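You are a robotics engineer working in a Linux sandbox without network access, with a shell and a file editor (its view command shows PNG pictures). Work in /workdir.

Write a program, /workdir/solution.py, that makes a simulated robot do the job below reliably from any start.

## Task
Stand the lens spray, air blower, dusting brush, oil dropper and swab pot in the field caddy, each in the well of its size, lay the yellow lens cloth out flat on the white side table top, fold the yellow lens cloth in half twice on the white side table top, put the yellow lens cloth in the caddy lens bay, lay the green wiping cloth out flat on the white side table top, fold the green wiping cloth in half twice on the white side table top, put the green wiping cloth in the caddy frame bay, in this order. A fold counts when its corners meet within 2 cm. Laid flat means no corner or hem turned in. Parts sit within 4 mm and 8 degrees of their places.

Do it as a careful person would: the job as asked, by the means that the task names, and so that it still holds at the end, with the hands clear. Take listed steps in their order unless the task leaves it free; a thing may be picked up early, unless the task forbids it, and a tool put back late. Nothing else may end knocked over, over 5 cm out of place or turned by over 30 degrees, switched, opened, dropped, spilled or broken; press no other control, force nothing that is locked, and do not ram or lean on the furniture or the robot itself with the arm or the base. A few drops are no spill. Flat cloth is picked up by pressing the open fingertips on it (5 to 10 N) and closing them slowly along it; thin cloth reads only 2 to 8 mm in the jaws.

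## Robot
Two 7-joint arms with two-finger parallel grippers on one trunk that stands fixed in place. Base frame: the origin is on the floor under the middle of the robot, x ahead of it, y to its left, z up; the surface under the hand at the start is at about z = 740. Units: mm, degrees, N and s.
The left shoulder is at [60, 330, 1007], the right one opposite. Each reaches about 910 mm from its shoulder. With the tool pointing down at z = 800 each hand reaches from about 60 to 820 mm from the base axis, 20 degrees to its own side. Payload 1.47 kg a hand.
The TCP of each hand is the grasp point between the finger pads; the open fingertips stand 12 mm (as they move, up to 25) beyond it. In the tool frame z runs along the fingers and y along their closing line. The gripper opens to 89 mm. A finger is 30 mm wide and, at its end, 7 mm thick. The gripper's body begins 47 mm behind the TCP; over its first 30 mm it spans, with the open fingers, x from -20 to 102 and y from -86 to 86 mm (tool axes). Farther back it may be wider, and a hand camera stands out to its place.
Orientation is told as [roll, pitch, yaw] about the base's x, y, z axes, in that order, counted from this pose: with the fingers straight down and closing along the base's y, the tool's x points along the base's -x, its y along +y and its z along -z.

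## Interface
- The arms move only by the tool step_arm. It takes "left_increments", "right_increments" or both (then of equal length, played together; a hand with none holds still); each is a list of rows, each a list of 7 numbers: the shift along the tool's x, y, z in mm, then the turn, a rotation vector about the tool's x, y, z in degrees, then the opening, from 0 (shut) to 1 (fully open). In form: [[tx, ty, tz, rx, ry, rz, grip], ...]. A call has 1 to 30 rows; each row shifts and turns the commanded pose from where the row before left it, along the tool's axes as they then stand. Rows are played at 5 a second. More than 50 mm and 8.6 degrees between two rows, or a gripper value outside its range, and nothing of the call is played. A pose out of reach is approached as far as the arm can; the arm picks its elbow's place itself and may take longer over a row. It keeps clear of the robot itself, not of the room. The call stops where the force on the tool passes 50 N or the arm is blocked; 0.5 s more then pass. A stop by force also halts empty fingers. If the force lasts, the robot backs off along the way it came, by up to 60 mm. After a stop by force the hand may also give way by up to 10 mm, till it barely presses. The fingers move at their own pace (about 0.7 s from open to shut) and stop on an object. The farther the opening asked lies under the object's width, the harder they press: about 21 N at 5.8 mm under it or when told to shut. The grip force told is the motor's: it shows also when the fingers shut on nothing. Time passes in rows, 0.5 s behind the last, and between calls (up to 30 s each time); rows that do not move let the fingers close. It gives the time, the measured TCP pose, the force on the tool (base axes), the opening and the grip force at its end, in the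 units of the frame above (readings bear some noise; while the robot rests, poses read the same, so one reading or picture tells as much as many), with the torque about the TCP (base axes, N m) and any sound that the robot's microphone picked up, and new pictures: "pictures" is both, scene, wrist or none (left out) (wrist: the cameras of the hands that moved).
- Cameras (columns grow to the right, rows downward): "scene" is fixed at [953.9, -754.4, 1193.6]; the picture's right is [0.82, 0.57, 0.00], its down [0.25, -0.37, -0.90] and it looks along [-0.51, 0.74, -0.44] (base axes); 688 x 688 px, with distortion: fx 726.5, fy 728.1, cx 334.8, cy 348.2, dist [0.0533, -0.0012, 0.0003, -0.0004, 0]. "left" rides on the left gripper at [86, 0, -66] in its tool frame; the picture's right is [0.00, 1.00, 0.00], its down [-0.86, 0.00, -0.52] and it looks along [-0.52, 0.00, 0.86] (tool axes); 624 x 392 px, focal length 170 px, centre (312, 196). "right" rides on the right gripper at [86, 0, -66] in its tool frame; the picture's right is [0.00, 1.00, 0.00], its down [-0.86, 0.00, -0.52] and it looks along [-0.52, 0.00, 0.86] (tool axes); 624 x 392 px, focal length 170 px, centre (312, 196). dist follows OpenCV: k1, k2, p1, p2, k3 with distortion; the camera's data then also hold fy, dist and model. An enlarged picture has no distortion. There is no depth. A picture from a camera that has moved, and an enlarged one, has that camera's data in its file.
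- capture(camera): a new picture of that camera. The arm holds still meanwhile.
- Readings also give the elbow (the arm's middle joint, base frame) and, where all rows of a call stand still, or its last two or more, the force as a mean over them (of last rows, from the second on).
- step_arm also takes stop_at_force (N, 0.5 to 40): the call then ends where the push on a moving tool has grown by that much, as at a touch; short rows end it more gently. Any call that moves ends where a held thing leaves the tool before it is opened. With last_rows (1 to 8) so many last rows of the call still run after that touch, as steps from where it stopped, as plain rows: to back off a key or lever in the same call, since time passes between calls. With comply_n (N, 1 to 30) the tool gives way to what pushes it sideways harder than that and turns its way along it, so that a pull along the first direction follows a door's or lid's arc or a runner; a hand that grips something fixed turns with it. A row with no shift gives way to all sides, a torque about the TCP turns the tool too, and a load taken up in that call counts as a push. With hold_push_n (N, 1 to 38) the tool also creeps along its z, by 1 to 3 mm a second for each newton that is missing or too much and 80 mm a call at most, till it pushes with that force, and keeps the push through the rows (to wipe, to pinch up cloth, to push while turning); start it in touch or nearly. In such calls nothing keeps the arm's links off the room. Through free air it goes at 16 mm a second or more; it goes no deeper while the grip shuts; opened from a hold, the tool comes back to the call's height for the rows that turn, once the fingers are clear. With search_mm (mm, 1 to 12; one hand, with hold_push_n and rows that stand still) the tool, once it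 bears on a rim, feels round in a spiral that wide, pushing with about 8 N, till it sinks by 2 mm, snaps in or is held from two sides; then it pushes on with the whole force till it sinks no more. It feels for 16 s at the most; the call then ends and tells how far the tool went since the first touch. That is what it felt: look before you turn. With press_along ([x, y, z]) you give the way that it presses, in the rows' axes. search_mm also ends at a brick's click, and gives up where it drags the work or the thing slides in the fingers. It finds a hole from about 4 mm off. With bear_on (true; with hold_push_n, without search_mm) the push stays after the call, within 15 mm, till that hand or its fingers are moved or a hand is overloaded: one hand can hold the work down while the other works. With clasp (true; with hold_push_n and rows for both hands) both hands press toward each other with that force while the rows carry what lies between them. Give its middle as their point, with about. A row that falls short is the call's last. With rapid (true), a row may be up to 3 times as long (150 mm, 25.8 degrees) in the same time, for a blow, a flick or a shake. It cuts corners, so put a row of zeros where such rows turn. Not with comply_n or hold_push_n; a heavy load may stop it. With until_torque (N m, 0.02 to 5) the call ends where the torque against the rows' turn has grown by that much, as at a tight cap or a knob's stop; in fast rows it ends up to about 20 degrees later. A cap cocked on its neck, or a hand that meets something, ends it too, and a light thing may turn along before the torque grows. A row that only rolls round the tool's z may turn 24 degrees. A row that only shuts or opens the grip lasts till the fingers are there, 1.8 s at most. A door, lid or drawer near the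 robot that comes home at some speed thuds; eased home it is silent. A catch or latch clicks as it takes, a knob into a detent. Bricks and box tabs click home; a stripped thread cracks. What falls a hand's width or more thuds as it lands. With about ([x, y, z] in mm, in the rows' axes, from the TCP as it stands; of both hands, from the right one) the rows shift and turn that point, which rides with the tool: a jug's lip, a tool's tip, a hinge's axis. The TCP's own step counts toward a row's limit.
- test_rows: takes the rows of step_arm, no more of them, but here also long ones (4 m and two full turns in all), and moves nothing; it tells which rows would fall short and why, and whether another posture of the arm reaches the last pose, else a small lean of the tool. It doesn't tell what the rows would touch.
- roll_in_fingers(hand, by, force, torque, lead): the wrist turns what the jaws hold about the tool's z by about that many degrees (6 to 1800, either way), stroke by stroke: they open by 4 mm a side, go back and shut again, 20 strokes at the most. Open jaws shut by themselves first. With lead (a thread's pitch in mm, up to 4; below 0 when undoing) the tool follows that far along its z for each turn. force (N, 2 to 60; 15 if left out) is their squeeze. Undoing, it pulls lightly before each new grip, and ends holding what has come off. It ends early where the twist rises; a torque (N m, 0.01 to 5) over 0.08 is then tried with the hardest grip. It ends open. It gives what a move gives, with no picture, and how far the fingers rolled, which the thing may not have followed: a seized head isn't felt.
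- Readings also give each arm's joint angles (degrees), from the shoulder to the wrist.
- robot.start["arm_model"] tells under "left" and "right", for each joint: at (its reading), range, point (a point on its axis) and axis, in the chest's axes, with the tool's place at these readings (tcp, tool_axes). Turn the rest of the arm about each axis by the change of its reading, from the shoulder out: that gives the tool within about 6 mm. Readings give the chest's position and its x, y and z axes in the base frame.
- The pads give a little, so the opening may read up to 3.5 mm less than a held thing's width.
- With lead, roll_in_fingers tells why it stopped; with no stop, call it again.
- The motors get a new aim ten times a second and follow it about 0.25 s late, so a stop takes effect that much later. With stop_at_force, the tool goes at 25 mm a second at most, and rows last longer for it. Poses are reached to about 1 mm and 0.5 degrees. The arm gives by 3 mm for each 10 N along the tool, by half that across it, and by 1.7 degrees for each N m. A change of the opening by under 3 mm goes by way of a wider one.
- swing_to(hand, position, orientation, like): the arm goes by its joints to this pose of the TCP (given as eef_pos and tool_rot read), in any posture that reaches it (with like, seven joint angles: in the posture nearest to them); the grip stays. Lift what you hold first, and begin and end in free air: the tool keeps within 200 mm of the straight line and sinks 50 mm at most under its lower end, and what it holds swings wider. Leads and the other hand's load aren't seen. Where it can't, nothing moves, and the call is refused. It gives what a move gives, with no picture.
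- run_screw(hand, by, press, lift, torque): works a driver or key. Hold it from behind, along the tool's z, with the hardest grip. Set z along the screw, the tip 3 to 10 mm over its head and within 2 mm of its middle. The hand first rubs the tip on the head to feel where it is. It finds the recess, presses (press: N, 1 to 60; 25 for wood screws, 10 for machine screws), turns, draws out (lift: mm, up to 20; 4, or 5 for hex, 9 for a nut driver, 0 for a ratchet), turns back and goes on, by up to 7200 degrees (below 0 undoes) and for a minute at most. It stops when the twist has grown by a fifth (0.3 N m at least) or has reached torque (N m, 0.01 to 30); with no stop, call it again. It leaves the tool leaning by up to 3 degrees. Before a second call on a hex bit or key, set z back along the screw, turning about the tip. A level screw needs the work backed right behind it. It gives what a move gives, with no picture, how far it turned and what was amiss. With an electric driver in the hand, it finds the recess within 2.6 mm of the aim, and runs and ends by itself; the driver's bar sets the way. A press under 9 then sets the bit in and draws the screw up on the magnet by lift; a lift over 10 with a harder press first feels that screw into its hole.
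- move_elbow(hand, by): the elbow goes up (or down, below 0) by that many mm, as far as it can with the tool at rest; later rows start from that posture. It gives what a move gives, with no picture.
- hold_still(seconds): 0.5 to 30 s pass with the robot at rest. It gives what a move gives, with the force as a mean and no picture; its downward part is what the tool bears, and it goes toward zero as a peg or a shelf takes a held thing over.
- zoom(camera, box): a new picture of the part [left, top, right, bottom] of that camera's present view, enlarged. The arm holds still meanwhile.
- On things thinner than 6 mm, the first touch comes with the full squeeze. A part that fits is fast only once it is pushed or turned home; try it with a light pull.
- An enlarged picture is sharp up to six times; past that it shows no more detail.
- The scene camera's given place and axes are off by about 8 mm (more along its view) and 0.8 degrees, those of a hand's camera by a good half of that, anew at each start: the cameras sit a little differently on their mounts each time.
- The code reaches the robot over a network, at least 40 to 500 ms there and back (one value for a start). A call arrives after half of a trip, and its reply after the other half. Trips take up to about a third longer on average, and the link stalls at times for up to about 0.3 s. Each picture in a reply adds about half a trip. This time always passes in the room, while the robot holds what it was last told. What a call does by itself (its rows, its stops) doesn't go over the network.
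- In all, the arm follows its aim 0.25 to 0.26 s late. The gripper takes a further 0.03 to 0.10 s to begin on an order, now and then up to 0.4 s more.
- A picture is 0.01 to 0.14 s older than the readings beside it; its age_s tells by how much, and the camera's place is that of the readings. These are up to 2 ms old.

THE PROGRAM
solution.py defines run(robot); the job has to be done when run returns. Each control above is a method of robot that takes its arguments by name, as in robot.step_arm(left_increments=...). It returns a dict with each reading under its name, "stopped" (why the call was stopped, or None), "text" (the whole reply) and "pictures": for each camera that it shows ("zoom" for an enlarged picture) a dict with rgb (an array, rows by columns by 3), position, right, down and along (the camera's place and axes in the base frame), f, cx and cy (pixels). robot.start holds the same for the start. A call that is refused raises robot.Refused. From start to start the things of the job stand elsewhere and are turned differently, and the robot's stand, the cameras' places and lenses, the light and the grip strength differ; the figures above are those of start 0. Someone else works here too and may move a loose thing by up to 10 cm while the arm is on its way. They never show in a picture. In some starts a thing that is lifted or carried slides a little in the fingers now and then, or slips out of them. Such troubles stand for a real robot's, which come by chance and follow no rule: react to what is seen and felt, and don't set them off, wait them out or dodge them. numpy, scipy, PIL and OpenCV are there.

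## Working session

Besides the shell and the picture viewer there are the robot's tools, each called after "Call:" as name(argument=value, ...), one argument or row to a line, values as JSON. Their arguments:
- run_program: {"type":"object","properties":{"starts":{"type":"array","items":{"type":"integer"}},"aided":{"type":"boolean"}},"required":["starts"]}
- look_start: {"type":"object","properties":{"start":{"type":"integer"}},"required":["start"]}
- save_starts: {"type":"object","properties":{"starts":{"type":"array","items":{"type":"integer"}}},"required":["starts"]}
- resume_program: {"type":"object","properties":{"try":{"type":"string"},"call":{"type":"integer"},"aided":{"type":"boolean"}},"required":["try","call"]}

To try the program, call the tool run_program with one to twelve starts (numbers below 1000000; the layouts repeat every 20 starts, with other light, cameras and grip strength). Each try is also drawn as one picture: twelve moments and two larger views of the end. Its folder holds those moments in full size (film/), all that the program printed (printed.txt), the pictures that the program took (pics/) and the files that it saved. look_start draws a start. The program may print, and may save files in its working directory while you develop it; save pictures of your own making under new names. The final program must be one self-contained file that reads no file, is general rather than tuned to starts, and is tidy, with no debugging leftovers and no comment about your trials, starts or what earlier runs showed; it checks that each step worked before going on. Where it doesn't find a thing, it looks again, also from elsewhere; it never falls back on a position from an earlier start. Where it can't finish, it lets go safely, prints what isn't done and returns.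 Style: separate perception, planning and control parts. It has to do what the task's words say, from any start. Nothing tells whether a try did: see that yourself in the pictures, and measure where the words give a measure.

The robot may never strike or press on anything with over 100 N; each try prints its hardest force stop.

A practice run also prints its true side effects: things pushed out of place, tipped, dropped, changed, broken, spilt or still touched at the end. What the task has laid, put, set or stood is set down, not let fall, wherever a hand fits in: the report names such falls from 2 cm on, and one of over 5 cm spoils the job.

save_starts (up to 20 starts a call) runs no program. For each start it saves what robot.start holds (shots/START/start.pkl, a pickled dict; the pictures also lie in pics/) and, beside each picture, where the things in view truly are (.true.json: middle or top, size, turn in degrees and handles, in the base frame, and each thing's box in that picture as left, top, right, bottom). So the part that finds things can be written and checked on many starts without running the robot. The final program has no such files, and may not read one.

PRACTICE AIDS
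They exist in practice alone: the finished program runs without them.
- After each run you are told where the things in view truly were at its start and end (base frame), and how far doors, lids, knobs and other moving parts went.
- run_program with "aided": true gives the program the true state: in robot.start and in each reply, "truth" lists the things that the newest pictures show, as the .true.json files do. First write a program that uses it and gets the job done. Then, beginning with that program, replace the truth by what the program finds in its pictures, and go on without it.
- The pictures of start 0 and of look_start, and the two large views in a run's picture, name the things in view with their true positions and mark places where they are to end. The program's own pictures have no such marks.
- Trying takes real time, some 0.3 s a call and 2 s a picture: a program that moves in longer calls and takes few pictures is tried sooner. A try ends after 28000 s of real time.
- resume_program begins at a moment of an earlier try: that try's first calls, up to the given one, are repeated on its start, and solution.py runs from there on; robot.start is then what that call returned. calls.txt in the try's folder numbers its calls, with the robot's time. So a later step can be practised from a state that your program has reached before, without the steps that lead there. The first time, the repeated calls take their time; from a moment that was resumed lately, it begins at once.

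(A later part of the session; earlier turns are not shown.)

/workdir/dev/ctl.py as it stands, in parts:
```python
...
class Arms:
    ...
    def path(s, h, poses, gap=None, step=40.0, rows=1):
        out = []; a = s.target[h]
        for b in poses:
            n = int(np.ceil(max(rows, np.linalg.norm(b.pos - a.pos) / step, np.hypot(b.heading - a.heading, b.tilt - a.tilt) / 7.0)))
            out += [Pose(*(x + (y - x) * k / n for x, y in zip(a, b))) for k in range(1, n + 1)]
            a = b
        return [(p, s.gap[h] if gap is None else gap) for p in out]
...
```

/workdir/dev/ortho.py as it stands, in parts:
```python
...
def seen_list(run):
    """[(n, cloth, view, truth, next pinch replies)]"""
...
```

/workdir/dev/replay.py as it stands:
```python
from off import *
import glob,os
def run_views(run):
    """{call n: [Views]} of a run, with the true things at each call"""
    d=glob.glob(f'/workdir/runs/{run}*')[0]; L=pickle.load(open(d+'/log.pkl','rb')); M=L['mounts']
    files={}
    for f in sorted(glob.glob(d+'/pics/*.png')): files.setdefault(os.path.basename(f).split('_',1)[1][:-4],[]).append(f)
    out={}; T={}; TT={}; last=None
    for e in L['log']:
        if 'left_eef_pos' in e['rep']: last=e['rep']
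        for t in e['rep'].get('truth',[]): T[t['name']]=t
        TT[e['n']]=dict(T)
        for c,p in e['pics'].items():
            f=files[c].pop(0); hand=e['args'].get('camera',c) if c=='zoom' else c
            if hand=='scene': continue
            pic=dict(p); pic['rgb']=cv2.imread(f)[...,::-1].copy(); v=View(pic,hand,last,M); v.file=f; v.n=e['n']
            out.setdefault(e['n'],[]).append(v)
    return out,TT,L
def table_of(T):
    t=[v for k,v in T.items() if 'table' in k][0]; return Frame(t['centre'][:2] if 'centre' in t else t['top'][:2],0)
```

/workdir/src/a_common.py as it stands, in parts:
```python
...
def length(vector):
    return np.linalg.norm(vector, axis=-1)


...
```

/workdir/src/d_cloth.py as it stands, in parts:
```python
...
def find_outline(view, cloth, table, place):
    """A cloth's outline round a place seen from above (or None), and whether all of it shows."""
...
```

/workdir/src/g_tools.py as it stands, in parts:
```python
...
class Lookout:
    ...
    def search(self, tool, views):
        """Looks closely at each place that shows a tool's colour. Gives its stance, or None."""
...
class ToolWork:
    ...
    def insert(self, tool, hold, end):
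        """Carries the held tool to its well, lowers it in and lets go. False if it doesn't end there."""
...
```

View /workdir/viz/s0.png

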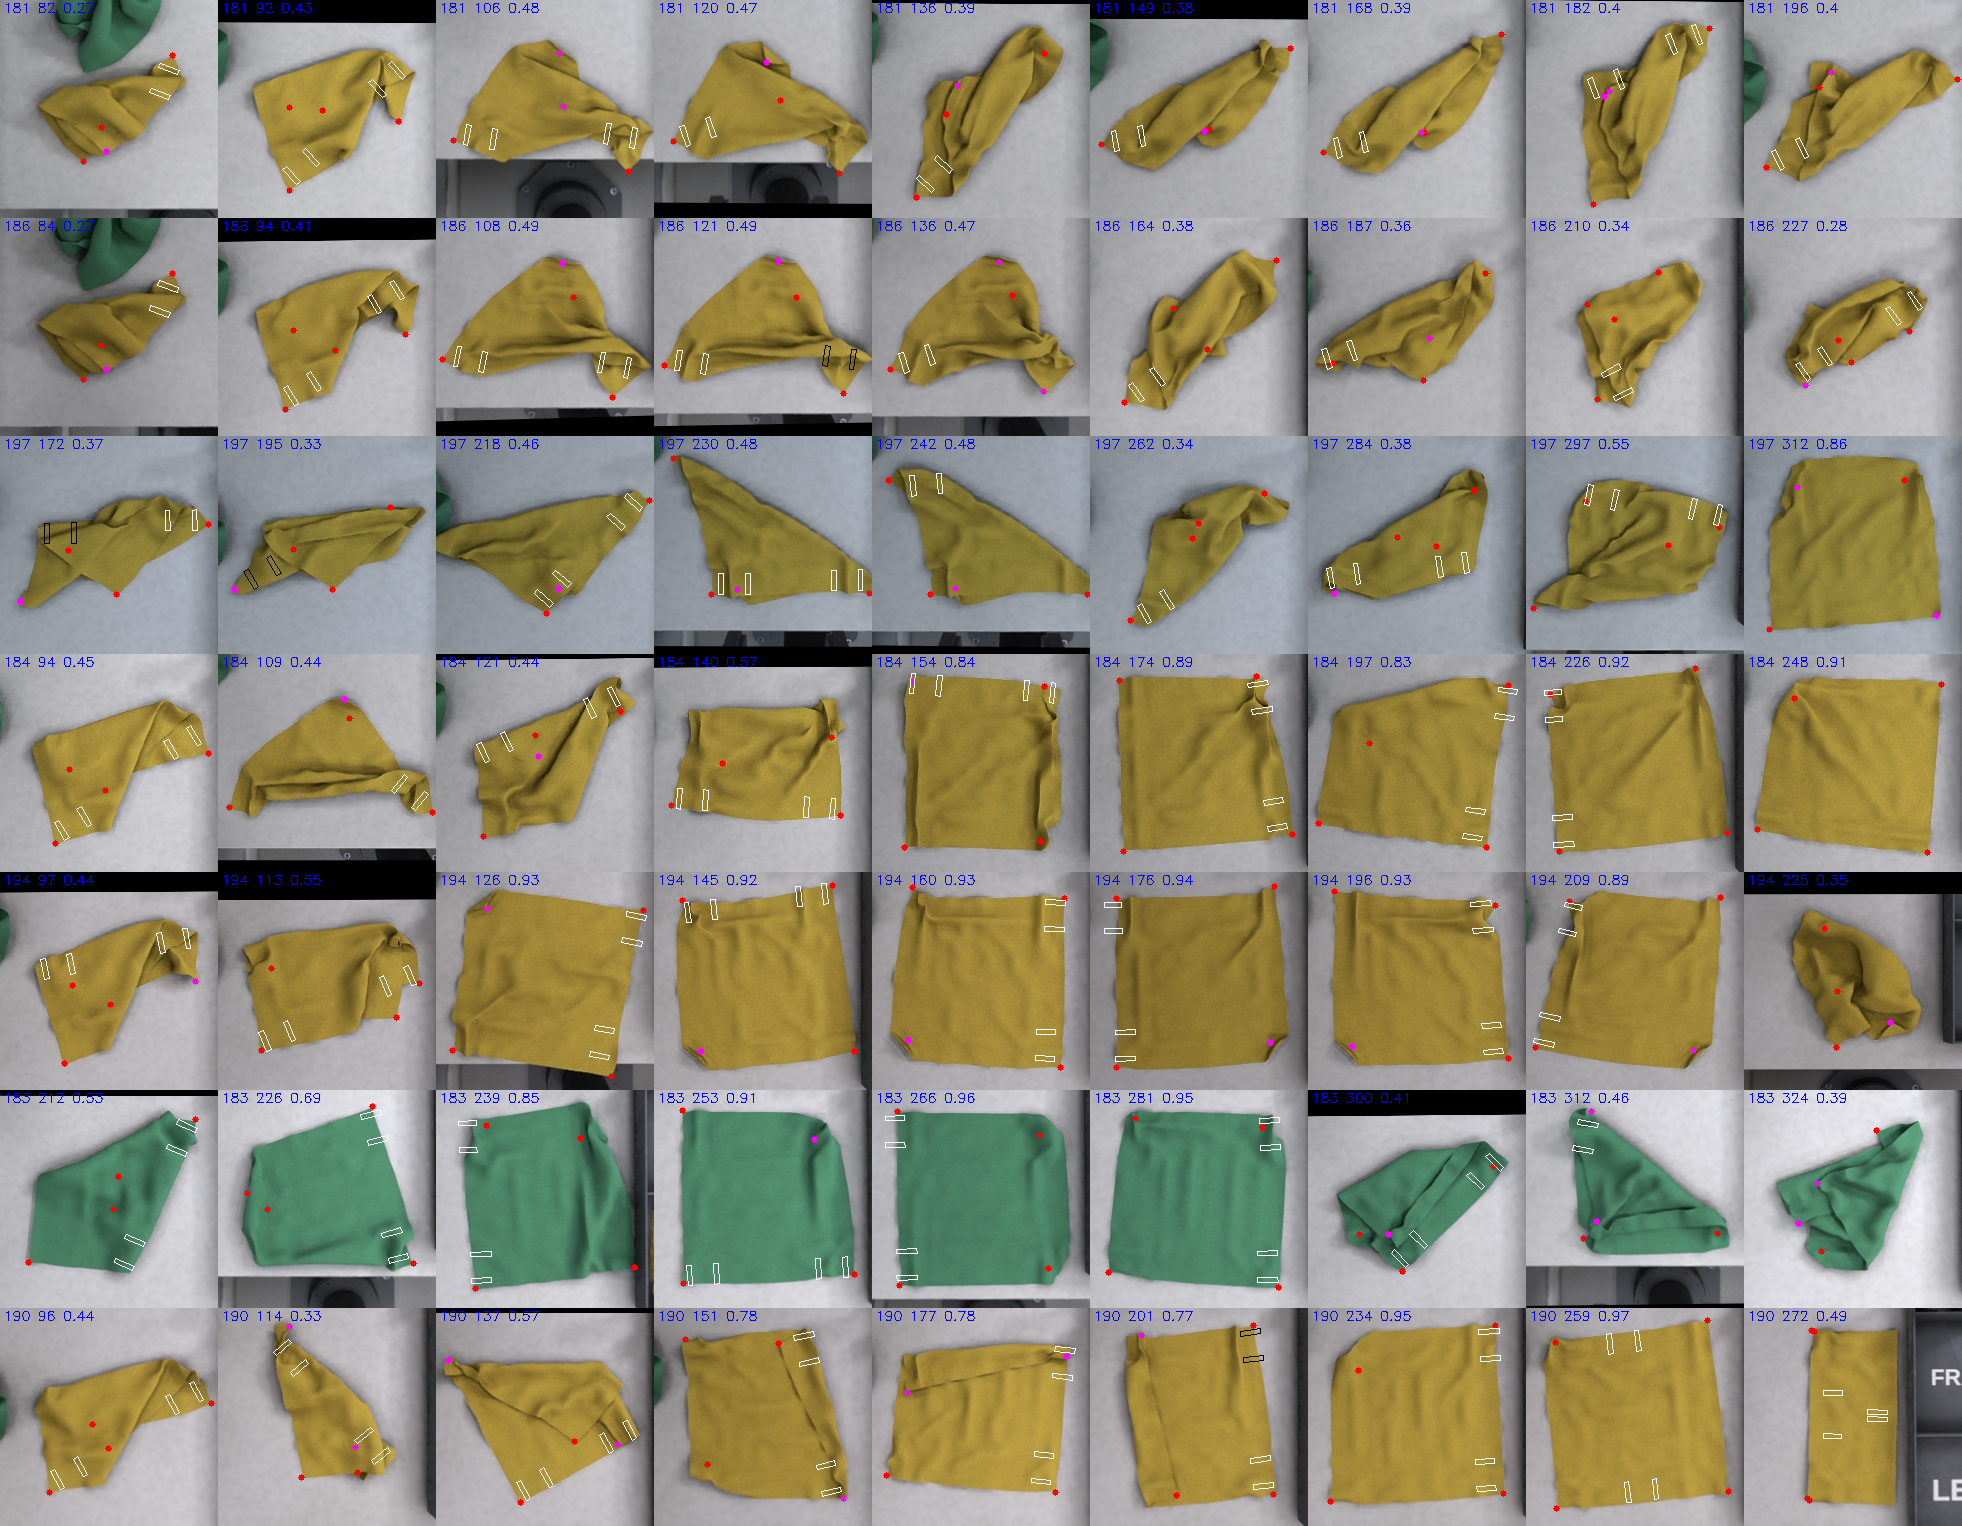

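```bash
cd /workdir; cat > /tmp/l1.py <<'E'
import glob,re,sys,json,numpy as np,collections
rows=[]
for r in sys.argv[1:]:
  for d in sorted(glob.glob(f'/workdir/runs/{r}*')):
    prev=None; act=None; last=None
    for l in open(d+'/printed.txt'):
        if '  pair' in l: v=[np.array(json.loads(x)) for x in re.findall(r'\[[-\d.,]+\]',l)]; act=dict(kind='p',tips=v[:2],worth=float(l.split('] ')[-1].split()[0]) if 0 else float(re.search(r'\] (-?\d+\.\d+) ',l)[1]))
        elif '  single' in l: act=dict(kind='s',tips=[np.array(json.loads(re.findall(r'\[[-\d.,]+\]',l)[0]))])
        elif '  span' in l and act: act['way']='A' if 'away' in l else 'H'; act['span']=float(l.split()[5])
        elif 'not pinched' in l or 'not reached' in l:
            if act: act['fail']=1
        elif 'SEEN' in l and '[[' in l:
            C=np.array(json.loads(re.findall(r'\[\[.*?\]\]',l)[-1])); cur=dict(C=C,area=float(l.split()[5])/625,col=l.split()[4][0],gaps=json.loads(re.findall(r'\[[-\d.,]+\]',l)[1]))
            if act and prev and prev['col']==cur['col'] and not act.get('fail'):
                D=[np.linalg.norm(prev['C'][:,:2]-t[:2],axis=1) for t in act['tips']]
                rows.append(dict(act,run=d[-12:],a0=prev['area'],a1=cur['area'],idx=[x.argmin() for x in D],dist=[x.min() for x in D],col=cur['col'],last=last,gaps=cur['gaps'],C=cur['C'])); last=act['kind']
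            prev=cur; act=None
G=collections.defaultdict(list)
for r in rows:
    n=sum(x<28 for x in r['dist'])
    rel=r['kind']+str(n)+('' if n<2 else 'diag' if sum(r['idx'])==3 and 0 else '')
    if n==2: rel+=' %d%d'%tuple(sorted(r['idx']))
    G[(min(int(r['a0']//15)*15,90) if r['a0']>60 else 0,rel)].append(int(r['a1']))
for k in sorted(G): print(k,sorted(G[k]))
E
python3 /tmp/l1.py 051 071 080
```

```text
(0, 'p0') [44, 46, 46, 51, 55, 58, 62, 65, 68, 68, 70, 72, 74, 74, 76, 77]
(0, 'p1') [31, 38, 39, 46, 48, 56, 57, 60, 61, 67, 70, 70, 71, 71, 72, 74, 76, 78, 85, 89, 94]
(0, 'p2 01') [88, 91, 92, 94, 95, 97, 98]
(0, 'p2 02') [32, 40, 41, 41, 43, 45, 45, 45, 45, 45, 47, 47, 48, 48, 48, 49, 52, 53, 78, 90, 91, 95, 95]
(0, 'p2 03') [42, 43, 46, 46, 63, 80, 83, 86, 87, 94, 95]
(0, 'p2 12') [45, 45, 45, 46, 47, 47, 49, 50, 51, 51, 64, 98]
(0, 'p2 23') [42, 46, 86, 94, 95]
(0, 's0') [25, 26, 27, 29, 29, 31, 32, 32, 33, 35, 35, 35, 36, 36, 36, 38, 39, 39, 41, 42, 42, 42, 43, 43, 43, 44, 44, 45, 45, 46, 46, 47, 49, 60]
(0, 's1') [25, 26, 28, 29, 29, 30, 30, 31, 32, 32, 33, 33, 33, 33, 34, 35, 36, 36, 36, 36, 36, 37, 37, 37, 37, 37, 38, 38, 38, 38, 38, 38, 38, 38, 39, 39, 39, 39, 39, 40, 40, 40, 40, 40, 40, 40, 40, 40, 41, 41, 41, 42, 42, 42, 42, 42, 42, 42, 42, 42, 43, 43, 43, 43, 43, 44, 44, 44, 44, 45, 45, 45, 45, 45, 45, 46, 46, 46, 46, 47, 47, 47, 47, 48, 48, 48, 49, 50, 50, 54, 55, 55, 55, 55, 57, 57, 57, 59, 59, 60, 61, 61, 64, 64, 64, 68, 70, 71, 73, 73, 73, 82]
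(60, 'p0') [57, 67]
(60, 'p1') [50, 79, 80, 83, 83, 84, 88, 94]
(60, 'p2 01') [93, 96, 98]
(60, 'p2 03') [80, 81, 93, 95, 96, 99]
(60, 'p2 12') [69, 84, 88, 99, 99, 100, 101]
(60, 'p2 23') [54, 88, 94, 95, 96, 97, 97]
(75, 'p1') [76, 77, 79, 86]
(75, 'p2 01') [34, 75, 94, 95, 98]
(75, 'p2 03') [31, 77, 83, 93, 94, 94, 97]
(75, 'p2 12') [34, 84, 90, 91, 91, 92, 93, 94, 95, 95, 99]
(75, 'p2 23') [96, 96, 96, 96, 97, 98]
(90, 'p1') [48, 87, 90, 91, 92, 94, 96]
(90, 'p2 01') [96, 96, 97]
(90, 'p2 03') [90, 92, 93, 95, 95, 97, 97, 98]
(90, 'p2 12') [42, 92, 94, 95, 95, 96, 98, 98, 99]
(90, 'p2 23') [37, 85, 85, 91, 92, 92, 93, 93, 93, 93, 94, 94, 95, 96, 97, 98, 98]
```

```bash
cd /workdir; cat > /tmp/l2.py <<'E'
import sys; sys.path.insert(0,'/workdir/dev')
from ortho import *
import json,collections
G=collections.defaultdict(list)
for r in sys.argv[1:]:
  for d in sorted(glob.glob(f'/workdir/runs/{r}*')):
    S={e['n']:e for e in seen_list(os.path.basename(d))}
    held=[]; last=None; act=None; prev=None
    for l in open(d+'/printed.txt'):
        if '  pair' in l: act=dict(kind='p',tips=[np.array(json.loads(x)) for x in re.findall(r'\[[-\d.,]+\]',l)][:2],worth=float(re.search(r'\] (-?\d+\.\d+) ',l)[1]),held=held,last=last)
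        elif '  single' in l: act=dict(kind='s')
        elif '  release' in l: nheld=[np.array(json.loads(x))[:2] for x in re.findall(r'\[[-\d.,]+\]',l)]
        elif 'not pinched' in l or 'not reached' in l: act=None
        elif 'SEEN' in l and '[[' in l:
            n=int(l[1:].split()[0]); area=float(l.split()[5])/625
            if act:
                if act['kind']=='p' and prev[1]<60 and act['last']:
                    e=S[prev[0]]; o,_=find_outline(e['view'],e["cloth"],e["table"],np.r_[np.mean(e["T"]["own_corners"],0)[:2],742])
                    k=[any(length(t-h)<60 for h in act['held']) for t in act['tips']]
                    far=o.rim[length(o.rim-act['held'][0]).argmax()]; f=any(length(t-far)<35 for t in act['tips'])
                    G[(act['last'],sum(k),f if act['last']=='s' else None)].append((int(area),e['cloth'].colour[0],int(length(act['tips'][0]-act['tips'][1]))))
                last=act['kind']; held=nheld
            prev=(n,area); act=None
for k in sorted(G,key=str): print(k,' '.join('%d%s%d'%x for x in sorted(G[k])))
E
python3 /tmp/l2.py 051 071 080
```

```text
('p', 0, None) 45y227 78y196 87y244 89y201 94y193 95y248
('p', 1, None) 45g220 57y246 60y167 71g213 72y244 86y235 88y214 94y243 95y242 97y241 98g236 98y244
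('p', 2, None) 44g240 45y226 45y237 45y255 46y228 46y238 48y250 49g228 51y235 64y213 86y230
('s', 0, False) 41y224 47y210 48y217 63y205 71y154 94g210
('s', 0, True) 32y266 40y226 41y256 42y214 42y241 43y169 43y259 45y227 45y235 45y253 46g224 46y213 46y250 47y207 47y249 48y236 48y241 49y239 51y238 52y253 53y236 56y219 61y213 74g185 78y201 80y217 83y208 85y182 90y239 91y238 91y244 92g245 94y218 95y234 95y238 95y251
('s', 1, False) 31y247 39y193 46y220 47g230 50y222 51y194 55y239 58y233 62g251 65g227 67y223 68g212 68y215 70g216 70g236 70g239 72g216 74g216 74y211 76g224 76y230 77g210
('s', 1, True) 38y219 46y250
```

```bash
cd /workdir; cat > /tmp/q2.py <<'E'
import glob,re,sys,json,numpy as np
for d in sorted(glob.glob(f'/workdir/runs/{sys.argv[1]}*')):
    L=open(d+'/printed.txt').read().split('\n')
    for i,l in enumerate(L):
        if 'STEP halve' in l:
            seg=L[:i][::-1]; g=lambda k,n=0:[x for x in seg if k in x][n]
            C=lambda s:np.array(json.loads(re.findall(r'\[\[.*?\]\]',s)[-1]))
            try: H=C(g('hangs')); A=C(g('SEEN')); B=C(g('SEEN',1))
            except Exception: continue
            m=B.mean(0); o=np.lexsort((B[:,1]<m[1],B[:,0]>m[0]))  # near-left, near-right, far-left, far-right
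            f=lambda M:' '.join('%4d,%3d'%tuple(r) for r in M)
            dh=np.array([H[o[1]]-H[o[0]],H[o[3]]-H[o[2]]]); da=np.array([A[o[1]]-A[o[0]],A[o[3]]-A[o[2]]])
            print(d[-3:],g('SEEN').split()[4][0],re.findall(r'\[[-\d.,]+\]',g('SEEN',1))[1].ljust(22),'z',B[o,2]-740,'hang(dx,len)',f(np.c_[dh[:,0],-dh[:,2]]),' hy',str(H[o,1]).ljust(18),'| land',f(da[:,:2]))
E
python3 /tmp/q2.py 080;  python3 /tmp/q2.py 071 | head -20
```

```text
180 y [1.9,3.6,0.0,3.8]      z [1 1 1 1] hang(dx,len)   23, -1  134,-39  hy [235 167 211 169]  | land   12,  5    9,-19
180 g [0.0,2.0,2.2,2.8]      z [ 4 12  1  1] hang(dx,len)    7, -4    2,  0  hy [ 14 -13   2   0]  | land    1, -6    0, -1
183 y [3.2,6.0,0.0,9.3]      z [2 1 1 3] hang(dx,len) -127,  0  -16,-38  hy [233 210 165 168]  | land    4, -7   10,  0
185 y [0.0,2.2,4.4,3.2]      z [19  1  1  1] hang(dx,len)  -18, 22   -1,  1  hy [22  8 10 -7]      | land  -14, 22    3,-13
185 g [0.0,0.0,8.3,0.0]      z [5 1 2 1] hang(dx,len)   -1,  0  -14, -5  hy [  2  -5   6 -11]  | land   -1, -4  -10, -4
185 g [3.7,2.5,4.0,0.0]      z [17  1  2  1] hang(dx,len)   -4,  5   -8,-10  hy [ 17   0  -9 -17]  | land  -10,  2   -4, -9
188 y [2.3,3.6,9.1,1.2]      z [1 2 1 2] hang(dx,len)  -23,  1 -133, 39  hy [166 234 168 210]  | land   -1, -4   -6,  0
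188 g [5.0,4.6,9.5,1.1]      z [1 1 1 6] hang(dx,len)   -6, 14    1, -8  hy [23  0  8 -6]      | land   -2,  1    0, -5
188 g [3.0,2.7,2.9,4.1]      z [1 1 8 1] hang(dx,len)  -12, -3    0, -1  hy [-4 -7  8  0]      | land   -8, -3    2, -5
190 y [3.1,1.2,1.9,11.0]     z [1 6 1 1] hang(dx,len)  126,  0   16, 38  hy [211 235 169 167]  | land   -3, -3    1,  4
190 g [3.6,0.0,5.5,1.3]      z [1 3 1 1] hang(dx,len)   -4, -1   -4,  2  hy [ -8 -11  -5  -9]  | land    0, -5   -3, -1
190 g [4.4,3.5,6.8,4.7]      z [1 1 1 1] hang(dx,len)    3, -4   11, 11  hy [  7   5  -6 -11]  | land    0, -3    9,  1
192 y [3.1,10.3,6.3,3.4]     z [1 1 1 1] hang(dx,len)  134,-39   23, -1  hy [212 170 236 168]  | land   -9, -1   -5, -1
192 y [4.9,4.7,1.5,3.6]      z [2 1 2 1] hang(dx,len)  -23,  1 -134, 39  hy [174 242 176 218]  | land    1, -7   -2, -2
192 g [2.9,3.2,1.4,1.8]      z [4 5 1 1] hang(dx,len)    1, -2    0,  0  hy [17 -1  1 -3]      | land    1, -5   -1, -4
192 g [0.0,1.2,5.1,0.0]      z [ 4  5  2 11] hang(dx,len)    4,  1    0, -2  hy [ 17  -6  10 -10]  | land    2, -4    3, -8
195 y [0.0,8.5,4.2,3.7]      z [1 4 3 1] hang(dx,len)  133,-39   23, -1  hy [211 169 234 166]  | land  -10, -2   -9,  0
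195 g [3.2,8.3,1.7,1.8]      z [6 1 1 9] hang(dx,len)   -4,  6   -7, -1  hy [  4  -5   0 -21]  | land   -4,  4    2, -2
195 g [6.5,4.7,8.4,4.9]      z [ 1 18  2  2] hang(dx,len)    5,-17   -6, 22  hy [  0 -20  -2  -2]  | land    2,-27   -9, 23
153 y [2.3,5.6,4.9,0.0]      z [5 1 1 1] hang(dx,len)  -23,  1 -134, 39  hy [168 236 170 212]  | land    4, -4    0,-48
153 g [4.7,6.4,0.0,3.9]      z [1 1 1 4] hang(dx,len)   -1, -2   -4, -2  hy [ -2  -4  11 -12]  | land   -2, -5    1, -7
154 y [9.2,3.1,2.7,2.8]      z [1 1 6 1] hang(dx,len)  -23,  1 -135, 39  hy [167 235 169 211]  | land   -4,  0   -1,  4
155 y [0.0,3.0,4.2,0.0]      z [2 1 1 1] hang(dx,len)  -18,-40 -126,  0  hy [166 162 234 210]  | land   -6,-12   -2,  1
156 y [0.0,8.8,1.4,2.2]      z [3 3 2 7] hang(dx,len)  -16,-38 -127,  0  hy [166 168 234 210]  | land   -7,-14   -6, -7
156 y [2.5,5.6,8.2,5.6]      z [6 1 2 1] hang(dx,len)   23, -1  134,-39  hy [234 166 210 168]  | land   10, -5   10,-18
157 y [2.7,5.3,3.5,0.0]      z [ 3 10  1  1] hang(dx,len)  -23,  1 -134, 39  hy [166 234 168 210]  | land   -3, -3   -4, -2
157 g [4.3,0.0,4.7,1.3]      z [1 7 1 1] hang(dx,len)    3, -4    3,  1  hy [ 7 -5  0  0]      | land    0, -7    2, -5
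158 y [2.5,1.0,7.2,1.9]      z [1 1 1 5] hang(dx,len) -127,  0  -16,-38  hy [234 210 166 168]  | land   13,  1    8,-13
158 y [2.8,0.0,0.0,1.3]      z [3 1 2 2] hang(dx,len)   16, 38  127,  0  hy [169 167 211 235]  | land    8, -5    3, -2
158 g [3.8,7.0,6.9,0.0]      z [2 5 7 7] hang(dx,len)    9, -1    9, 10  hy [17  5 11 -3]      | land    5, -6   12,  4
159 y [7.3,2.5,4.7,2.2]      z [1 1 1 1] hang(dx,len)  -16,-38 -127,  0  hy [167 169 235 211]  | land  -14,  1   -4,  0
159 g [2.1,2.3,6.5,0.0]      z [1 5 1 1] hang(dx,len)    3, -5    1,  0  hy [10 -7 -6 -9]      | land    0, -7   -1, -5
160 y [4.0,3.3,3.4,4.6]      z [4 1 1 7] hang(dx,len) -127,  0  -16,-38  hy [234 210 166 168]  | land    8, -2    7, -6
160 g [4.2,6.1,8.4,2.3]      z [ 1 15  1  1] hang(dx,len)   10, -7  -19, -3  hy [  1 -19   7   5]  | land    0, -4   -9,-22
```

```bash
cd /workdir; sed -n 1,84p src/e_plan.py; cat /tmp/r1.py; cat dev/ed.py; grep -n "def visit" -A32 src/g_tools.py; grep -n "def free_hand" -A10 src/g_tools.py; cat dev/lib.py dev/build.py
```

```text
# ======================================================================================
# Planning: reach, clearance and the tools' ways
# ======================================================================================

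HOLD_TILTS, HOVER_Z = (30.0, 20.0), 935.0

# An obstacle that stands on the table: a rectangle, grown by a radius, up to a height.
Block = namedtuple("Block", "frame half radius top")

# How a hand holds a tool: its pose, the width between the jaws, and their gap when they are open.
Hold = namedtuple("Hold", "hand pose width gap")


class Scene:
    """What is believed of the table, the caddy, the tools and the cloths that lie about."""

    def __init__(self):
        self.table = self.caddy = None
        self.loose, self.seated, self.heaps = {}, set(), {}

    def seat(self, tool):
        """The tool's stance in its well."""
        return standing(self.caddy.to_base(tool.well), TABLE_Z + CADDY_FLOOR)

    def stance(self, tool):
        return self.seat(tool) if tool in self.seated else self.loose.get(tool)

    def blocks(self, *without):
        """All that a hand has to keep clear of. Beyond the table's sides are a bench and a wall."""
        def block(frame, middle, half, radius, top):
            return Block(Frame(frame.to_base(middle), frame.angle), np.array(half), radius, top)

        beside = TABLE_SIZE[1] / 2 + 500
        overhang = min(self.table.to_local(self.caddy.to_base(box_corners(CADDY_SIZE)))[:, 1].min() - 515, -beside)
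        blocks = [block(self.table, (0, overhang), (900, 500), 0, TABLE_Z + 50),
                  block(self.table, (0, -beside - 50), (900, 500), 0, TABLE_Z + 90),
                  block(self.table, (0, beside - 12), (900, 500), 0, TABLE_Z + 2000)]
        half, top = CADDY_SIZE / 2 - 1.5, TABLE_Z + CADDY_WALL
        blocks += [block(self.caddy, (0, y), (half[0], 0), 1.5, top) for y in (-half[1], half[1])]
        blocks += [block(self.caddy, (x, 0), (0, half[1]), 1.5, top)
                   for x in (half[0], -half[0], *(c.bay[0] + BAY_SIZE[0] / 2 + 1.5 for c in CLOTHS))]
        for tool in TOOLS:
            blocks.append(block(self.caddy, tool.well, (0, 0), tool.well_radius + 3,
                                TABLE_Z + CADDY_RIM))
            stance = self.stance(tool)
            if tool not in without and stance is not None:
                for height in np.linspace(tool_height(tool), 5, 10):
                    middle, radius = stance.foot + height * stance.axis, tool_radius(tool, height)
                    blocks.append(Block(Frame(middle[:2], 0), np.zeros(2), radius,
                                        middle[2] + radius * length(stance.axis[:2])))
        return blocks


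def free_spots(scene, *without):
    """Spots on the table, and how far each one is from the caddy and whatever else is about."""
    spots = table_grid(scene.table, TABLE_Z)[12:-12:6, 12:-12:6].reshape(-1, 3)
    blocks = [Block(scene.caddy, CADDY_SIZE / 2, 0, 0), *scene.blocks(*without), *scene.heaps.values()]
    return spots, np.min([level_gap(block, spots) for block in blocks], axis=0)


def reach_margin(hand, pose):
    """How much farther (mm) the arm could stretch in this pose; below 0 it falls short."""
    fingers = tool_axes(*pose[1:])[:, 2]
    wrist = pose.pos - 247.0 * fingers - SHOULDER[hand]
    along = wrist @ fingers
    stretch = np.hypot(along, length(wrist - along * fingers) - 76.0)
    twist = 155.0 - abs(pose.heading - bearing(wrist))
    least = 195.0 if hand == "left" else 160.0
    return float(min(640.0 - stretch, stretch - least, 4 * twist, length(wrist[:2]) - 170.0))


def arm_line(hand, pose):
    """The elbow, the wrist, the top of the hand and the TCP, with the elbow at its usual lean."""
    fingers, lean = tool_axes(*pose[1:])[:, 2], toward(35.0 if hand == "left" else 0.0)
    wrist = top = pose.pos - 247.0 * fingers
    for _ in range(3):
        way, span = unit(wrist - SHOULDER[hand]), min(length(wrist - SHOULDER[hand]), 645.0)
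        along, right = (span ** 2 + 298.0 ** 2 - 351.0 ** 2) / (2 * span), unit(np.cross(way, UP))
        elbow = (SHOULDER[hand] + along * way
                 + np.sqrt(298.0 ** 2 - along ** 2) * (lean @ [np.cross(right, way), right]))
        wrist = top + 76.0 * unit(np.cross(fingers, np.cross(elbow - top, fingers)))
    return np.array([elbow, wrist, top, pose.pos])


import sys; sys.path.insert(0,'/workdir/dev')
from lib import *
import lib
for tb in ((510,99),(560,98),(660,98)):
    sc=Scene(); sc.table=Frame(tb,0); sc.caddy=Frame(np.add(tb,(-22,-275)),0); sc.seated=set(TOOLS)
    P={h:p.pose for h,p in side_by_side(np.array([500,50.]),np.array([500,-50.]),40.,(30,10)).items()}
    for c in CLOTHS:
        K=[leant_forward(moved(P,pl,z)) for pl,z in bay_run(sc,c)]
        print(tb,c.colour,[[int(reach_margin(h,p)) for h,p in k.items()]+[int(k['right'].roll)]+[int(clearance(p,16,sc.blocks())) for p in k.values()] for k in K])
print(P)
for b in sc.blocks()[:9]: print(b.frame.origin,b.half,b.top,[round(clearance(p,16,[b])) for p in K[-1].values()])
def sub(p,*pairs):
    p='/workdir/'+p; s=open(p).read()
    for a,b in pairs:
        assert a in s,(p,a)
        s=s.replace(a,b)
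    open(p,'w').write(s)
def cut(p,start,end,new):
    p='/workdir/'+p; s=open(p).read(); a=s.index(start); b=s.index(end,a+1) if end else len(s)
    open(p,'w').write(s[:a]+new+s[b:])
14:    def visit(self, gap=None, pictures="wrist", **poses):
15-        """Takes the empty hands up and over to these poses and gives the pictures from there."""
16-        arms = self.arms
17-        arms.follow({hand: [arms.lifted(hand, HOVER_Z), pose] for hand, pose in poses.items()},
18-                    gap=gap, rest=3, pictures=pictures)
19-        views = arms.views()
20-        if "right" in poses:
21-            arms.untwist_right_arm()
22-        return views
23-
24-    def free_hand(self, hand):
25-        """Parks the other hand, out of this one's way."""
26-        other = HANDS[hand == "left"]
27-        if not self.arms.reached(other, PARK[other]):
28-            self.visit(pictures="none", **{other: PARK[other]})
29-
30-    def first_look(self):
31-        """Calibrates the hand cameras and finds the table, the caddy and the tools."""
32-        arms, scene = self.arms, self.scene
33-        views = arms.views()
34-        side = {hand: np.sign(arms.pose[hand].heading) for hand in HANDS}
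35-        inward = (max(arms.position("left")[0], 500), min(arms.position("left")[1], 280))
36-        arms.go("left", pose_at(inward, 1020, 150 * side["left"]))
37-        arms.lean_elbow("left", np.mean(LEFT_LEAN))
38-        for left, right in ((((460, 270), 980, 90 * side["left"]), ((440, -110), 960, 95 * side["right"])),
39-                            (((440, 280), 1000, 0, 10), ((440, -110), 980, 0)),
40-                            (((500, 260), 960, -60), ((480, -150), 950, -80))):
41-            views += self.visit(left=pose_at(*left), right=pose_at(*right))
42-        arms.mounts.update(calibrate_mounts(views))
43-        scene.table = find_table(views) or Frame((560, 0), 0)
44-        views += self.look_over(0)
45-        arms.mounts.update(calibrate_mounts(views))
46-        scene.table = find_table(views)
24:    def free_hand(self, hand):
25-        """Parks the other hand, out of this one's way."""
26-        other = HANDS[hand == "left"]
27-        if not self.arms.reached(other, PARK[other]):
28-            self.visit(pictures="none", **{other: PARK[other]})
29-
30-    def first_look(self):
31-        """Calibrates the hand cameras and finds the table, the caddy and the tools."""
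32-        arms, scene = self.arms, self.scene
33-        views = arms.views()
34-        side = {hand: np.sign(arms.pose[hand].heading) for hand in HANDS}
import glob, time
for _f in sorted(glob.glob('/workdir/src/*.py')):
    exec(compile(open(_f).read(), _f, 'exec'))
np.set_printoptions(suppress=True,precision=2,linewidth=160)
import glob,re,sys,ast
parts=[''.join(l for l in open(f) if 'note(' not in l).strip('\n') for f in sorted(glob.glob('/workdir/src/*.py'))]
s='\n\n\n'.join(parts)+'\n'; s=re.sub(r'\n{4,}','\n\n\n',s); ast.parse(s)
open(sys.argv[1] if len(sys.argv)>1 else '/workdir/solution.py','w').write(s); print(s.count('\n'),'lines; longest',max(map(len,s.split('\n'))))
```

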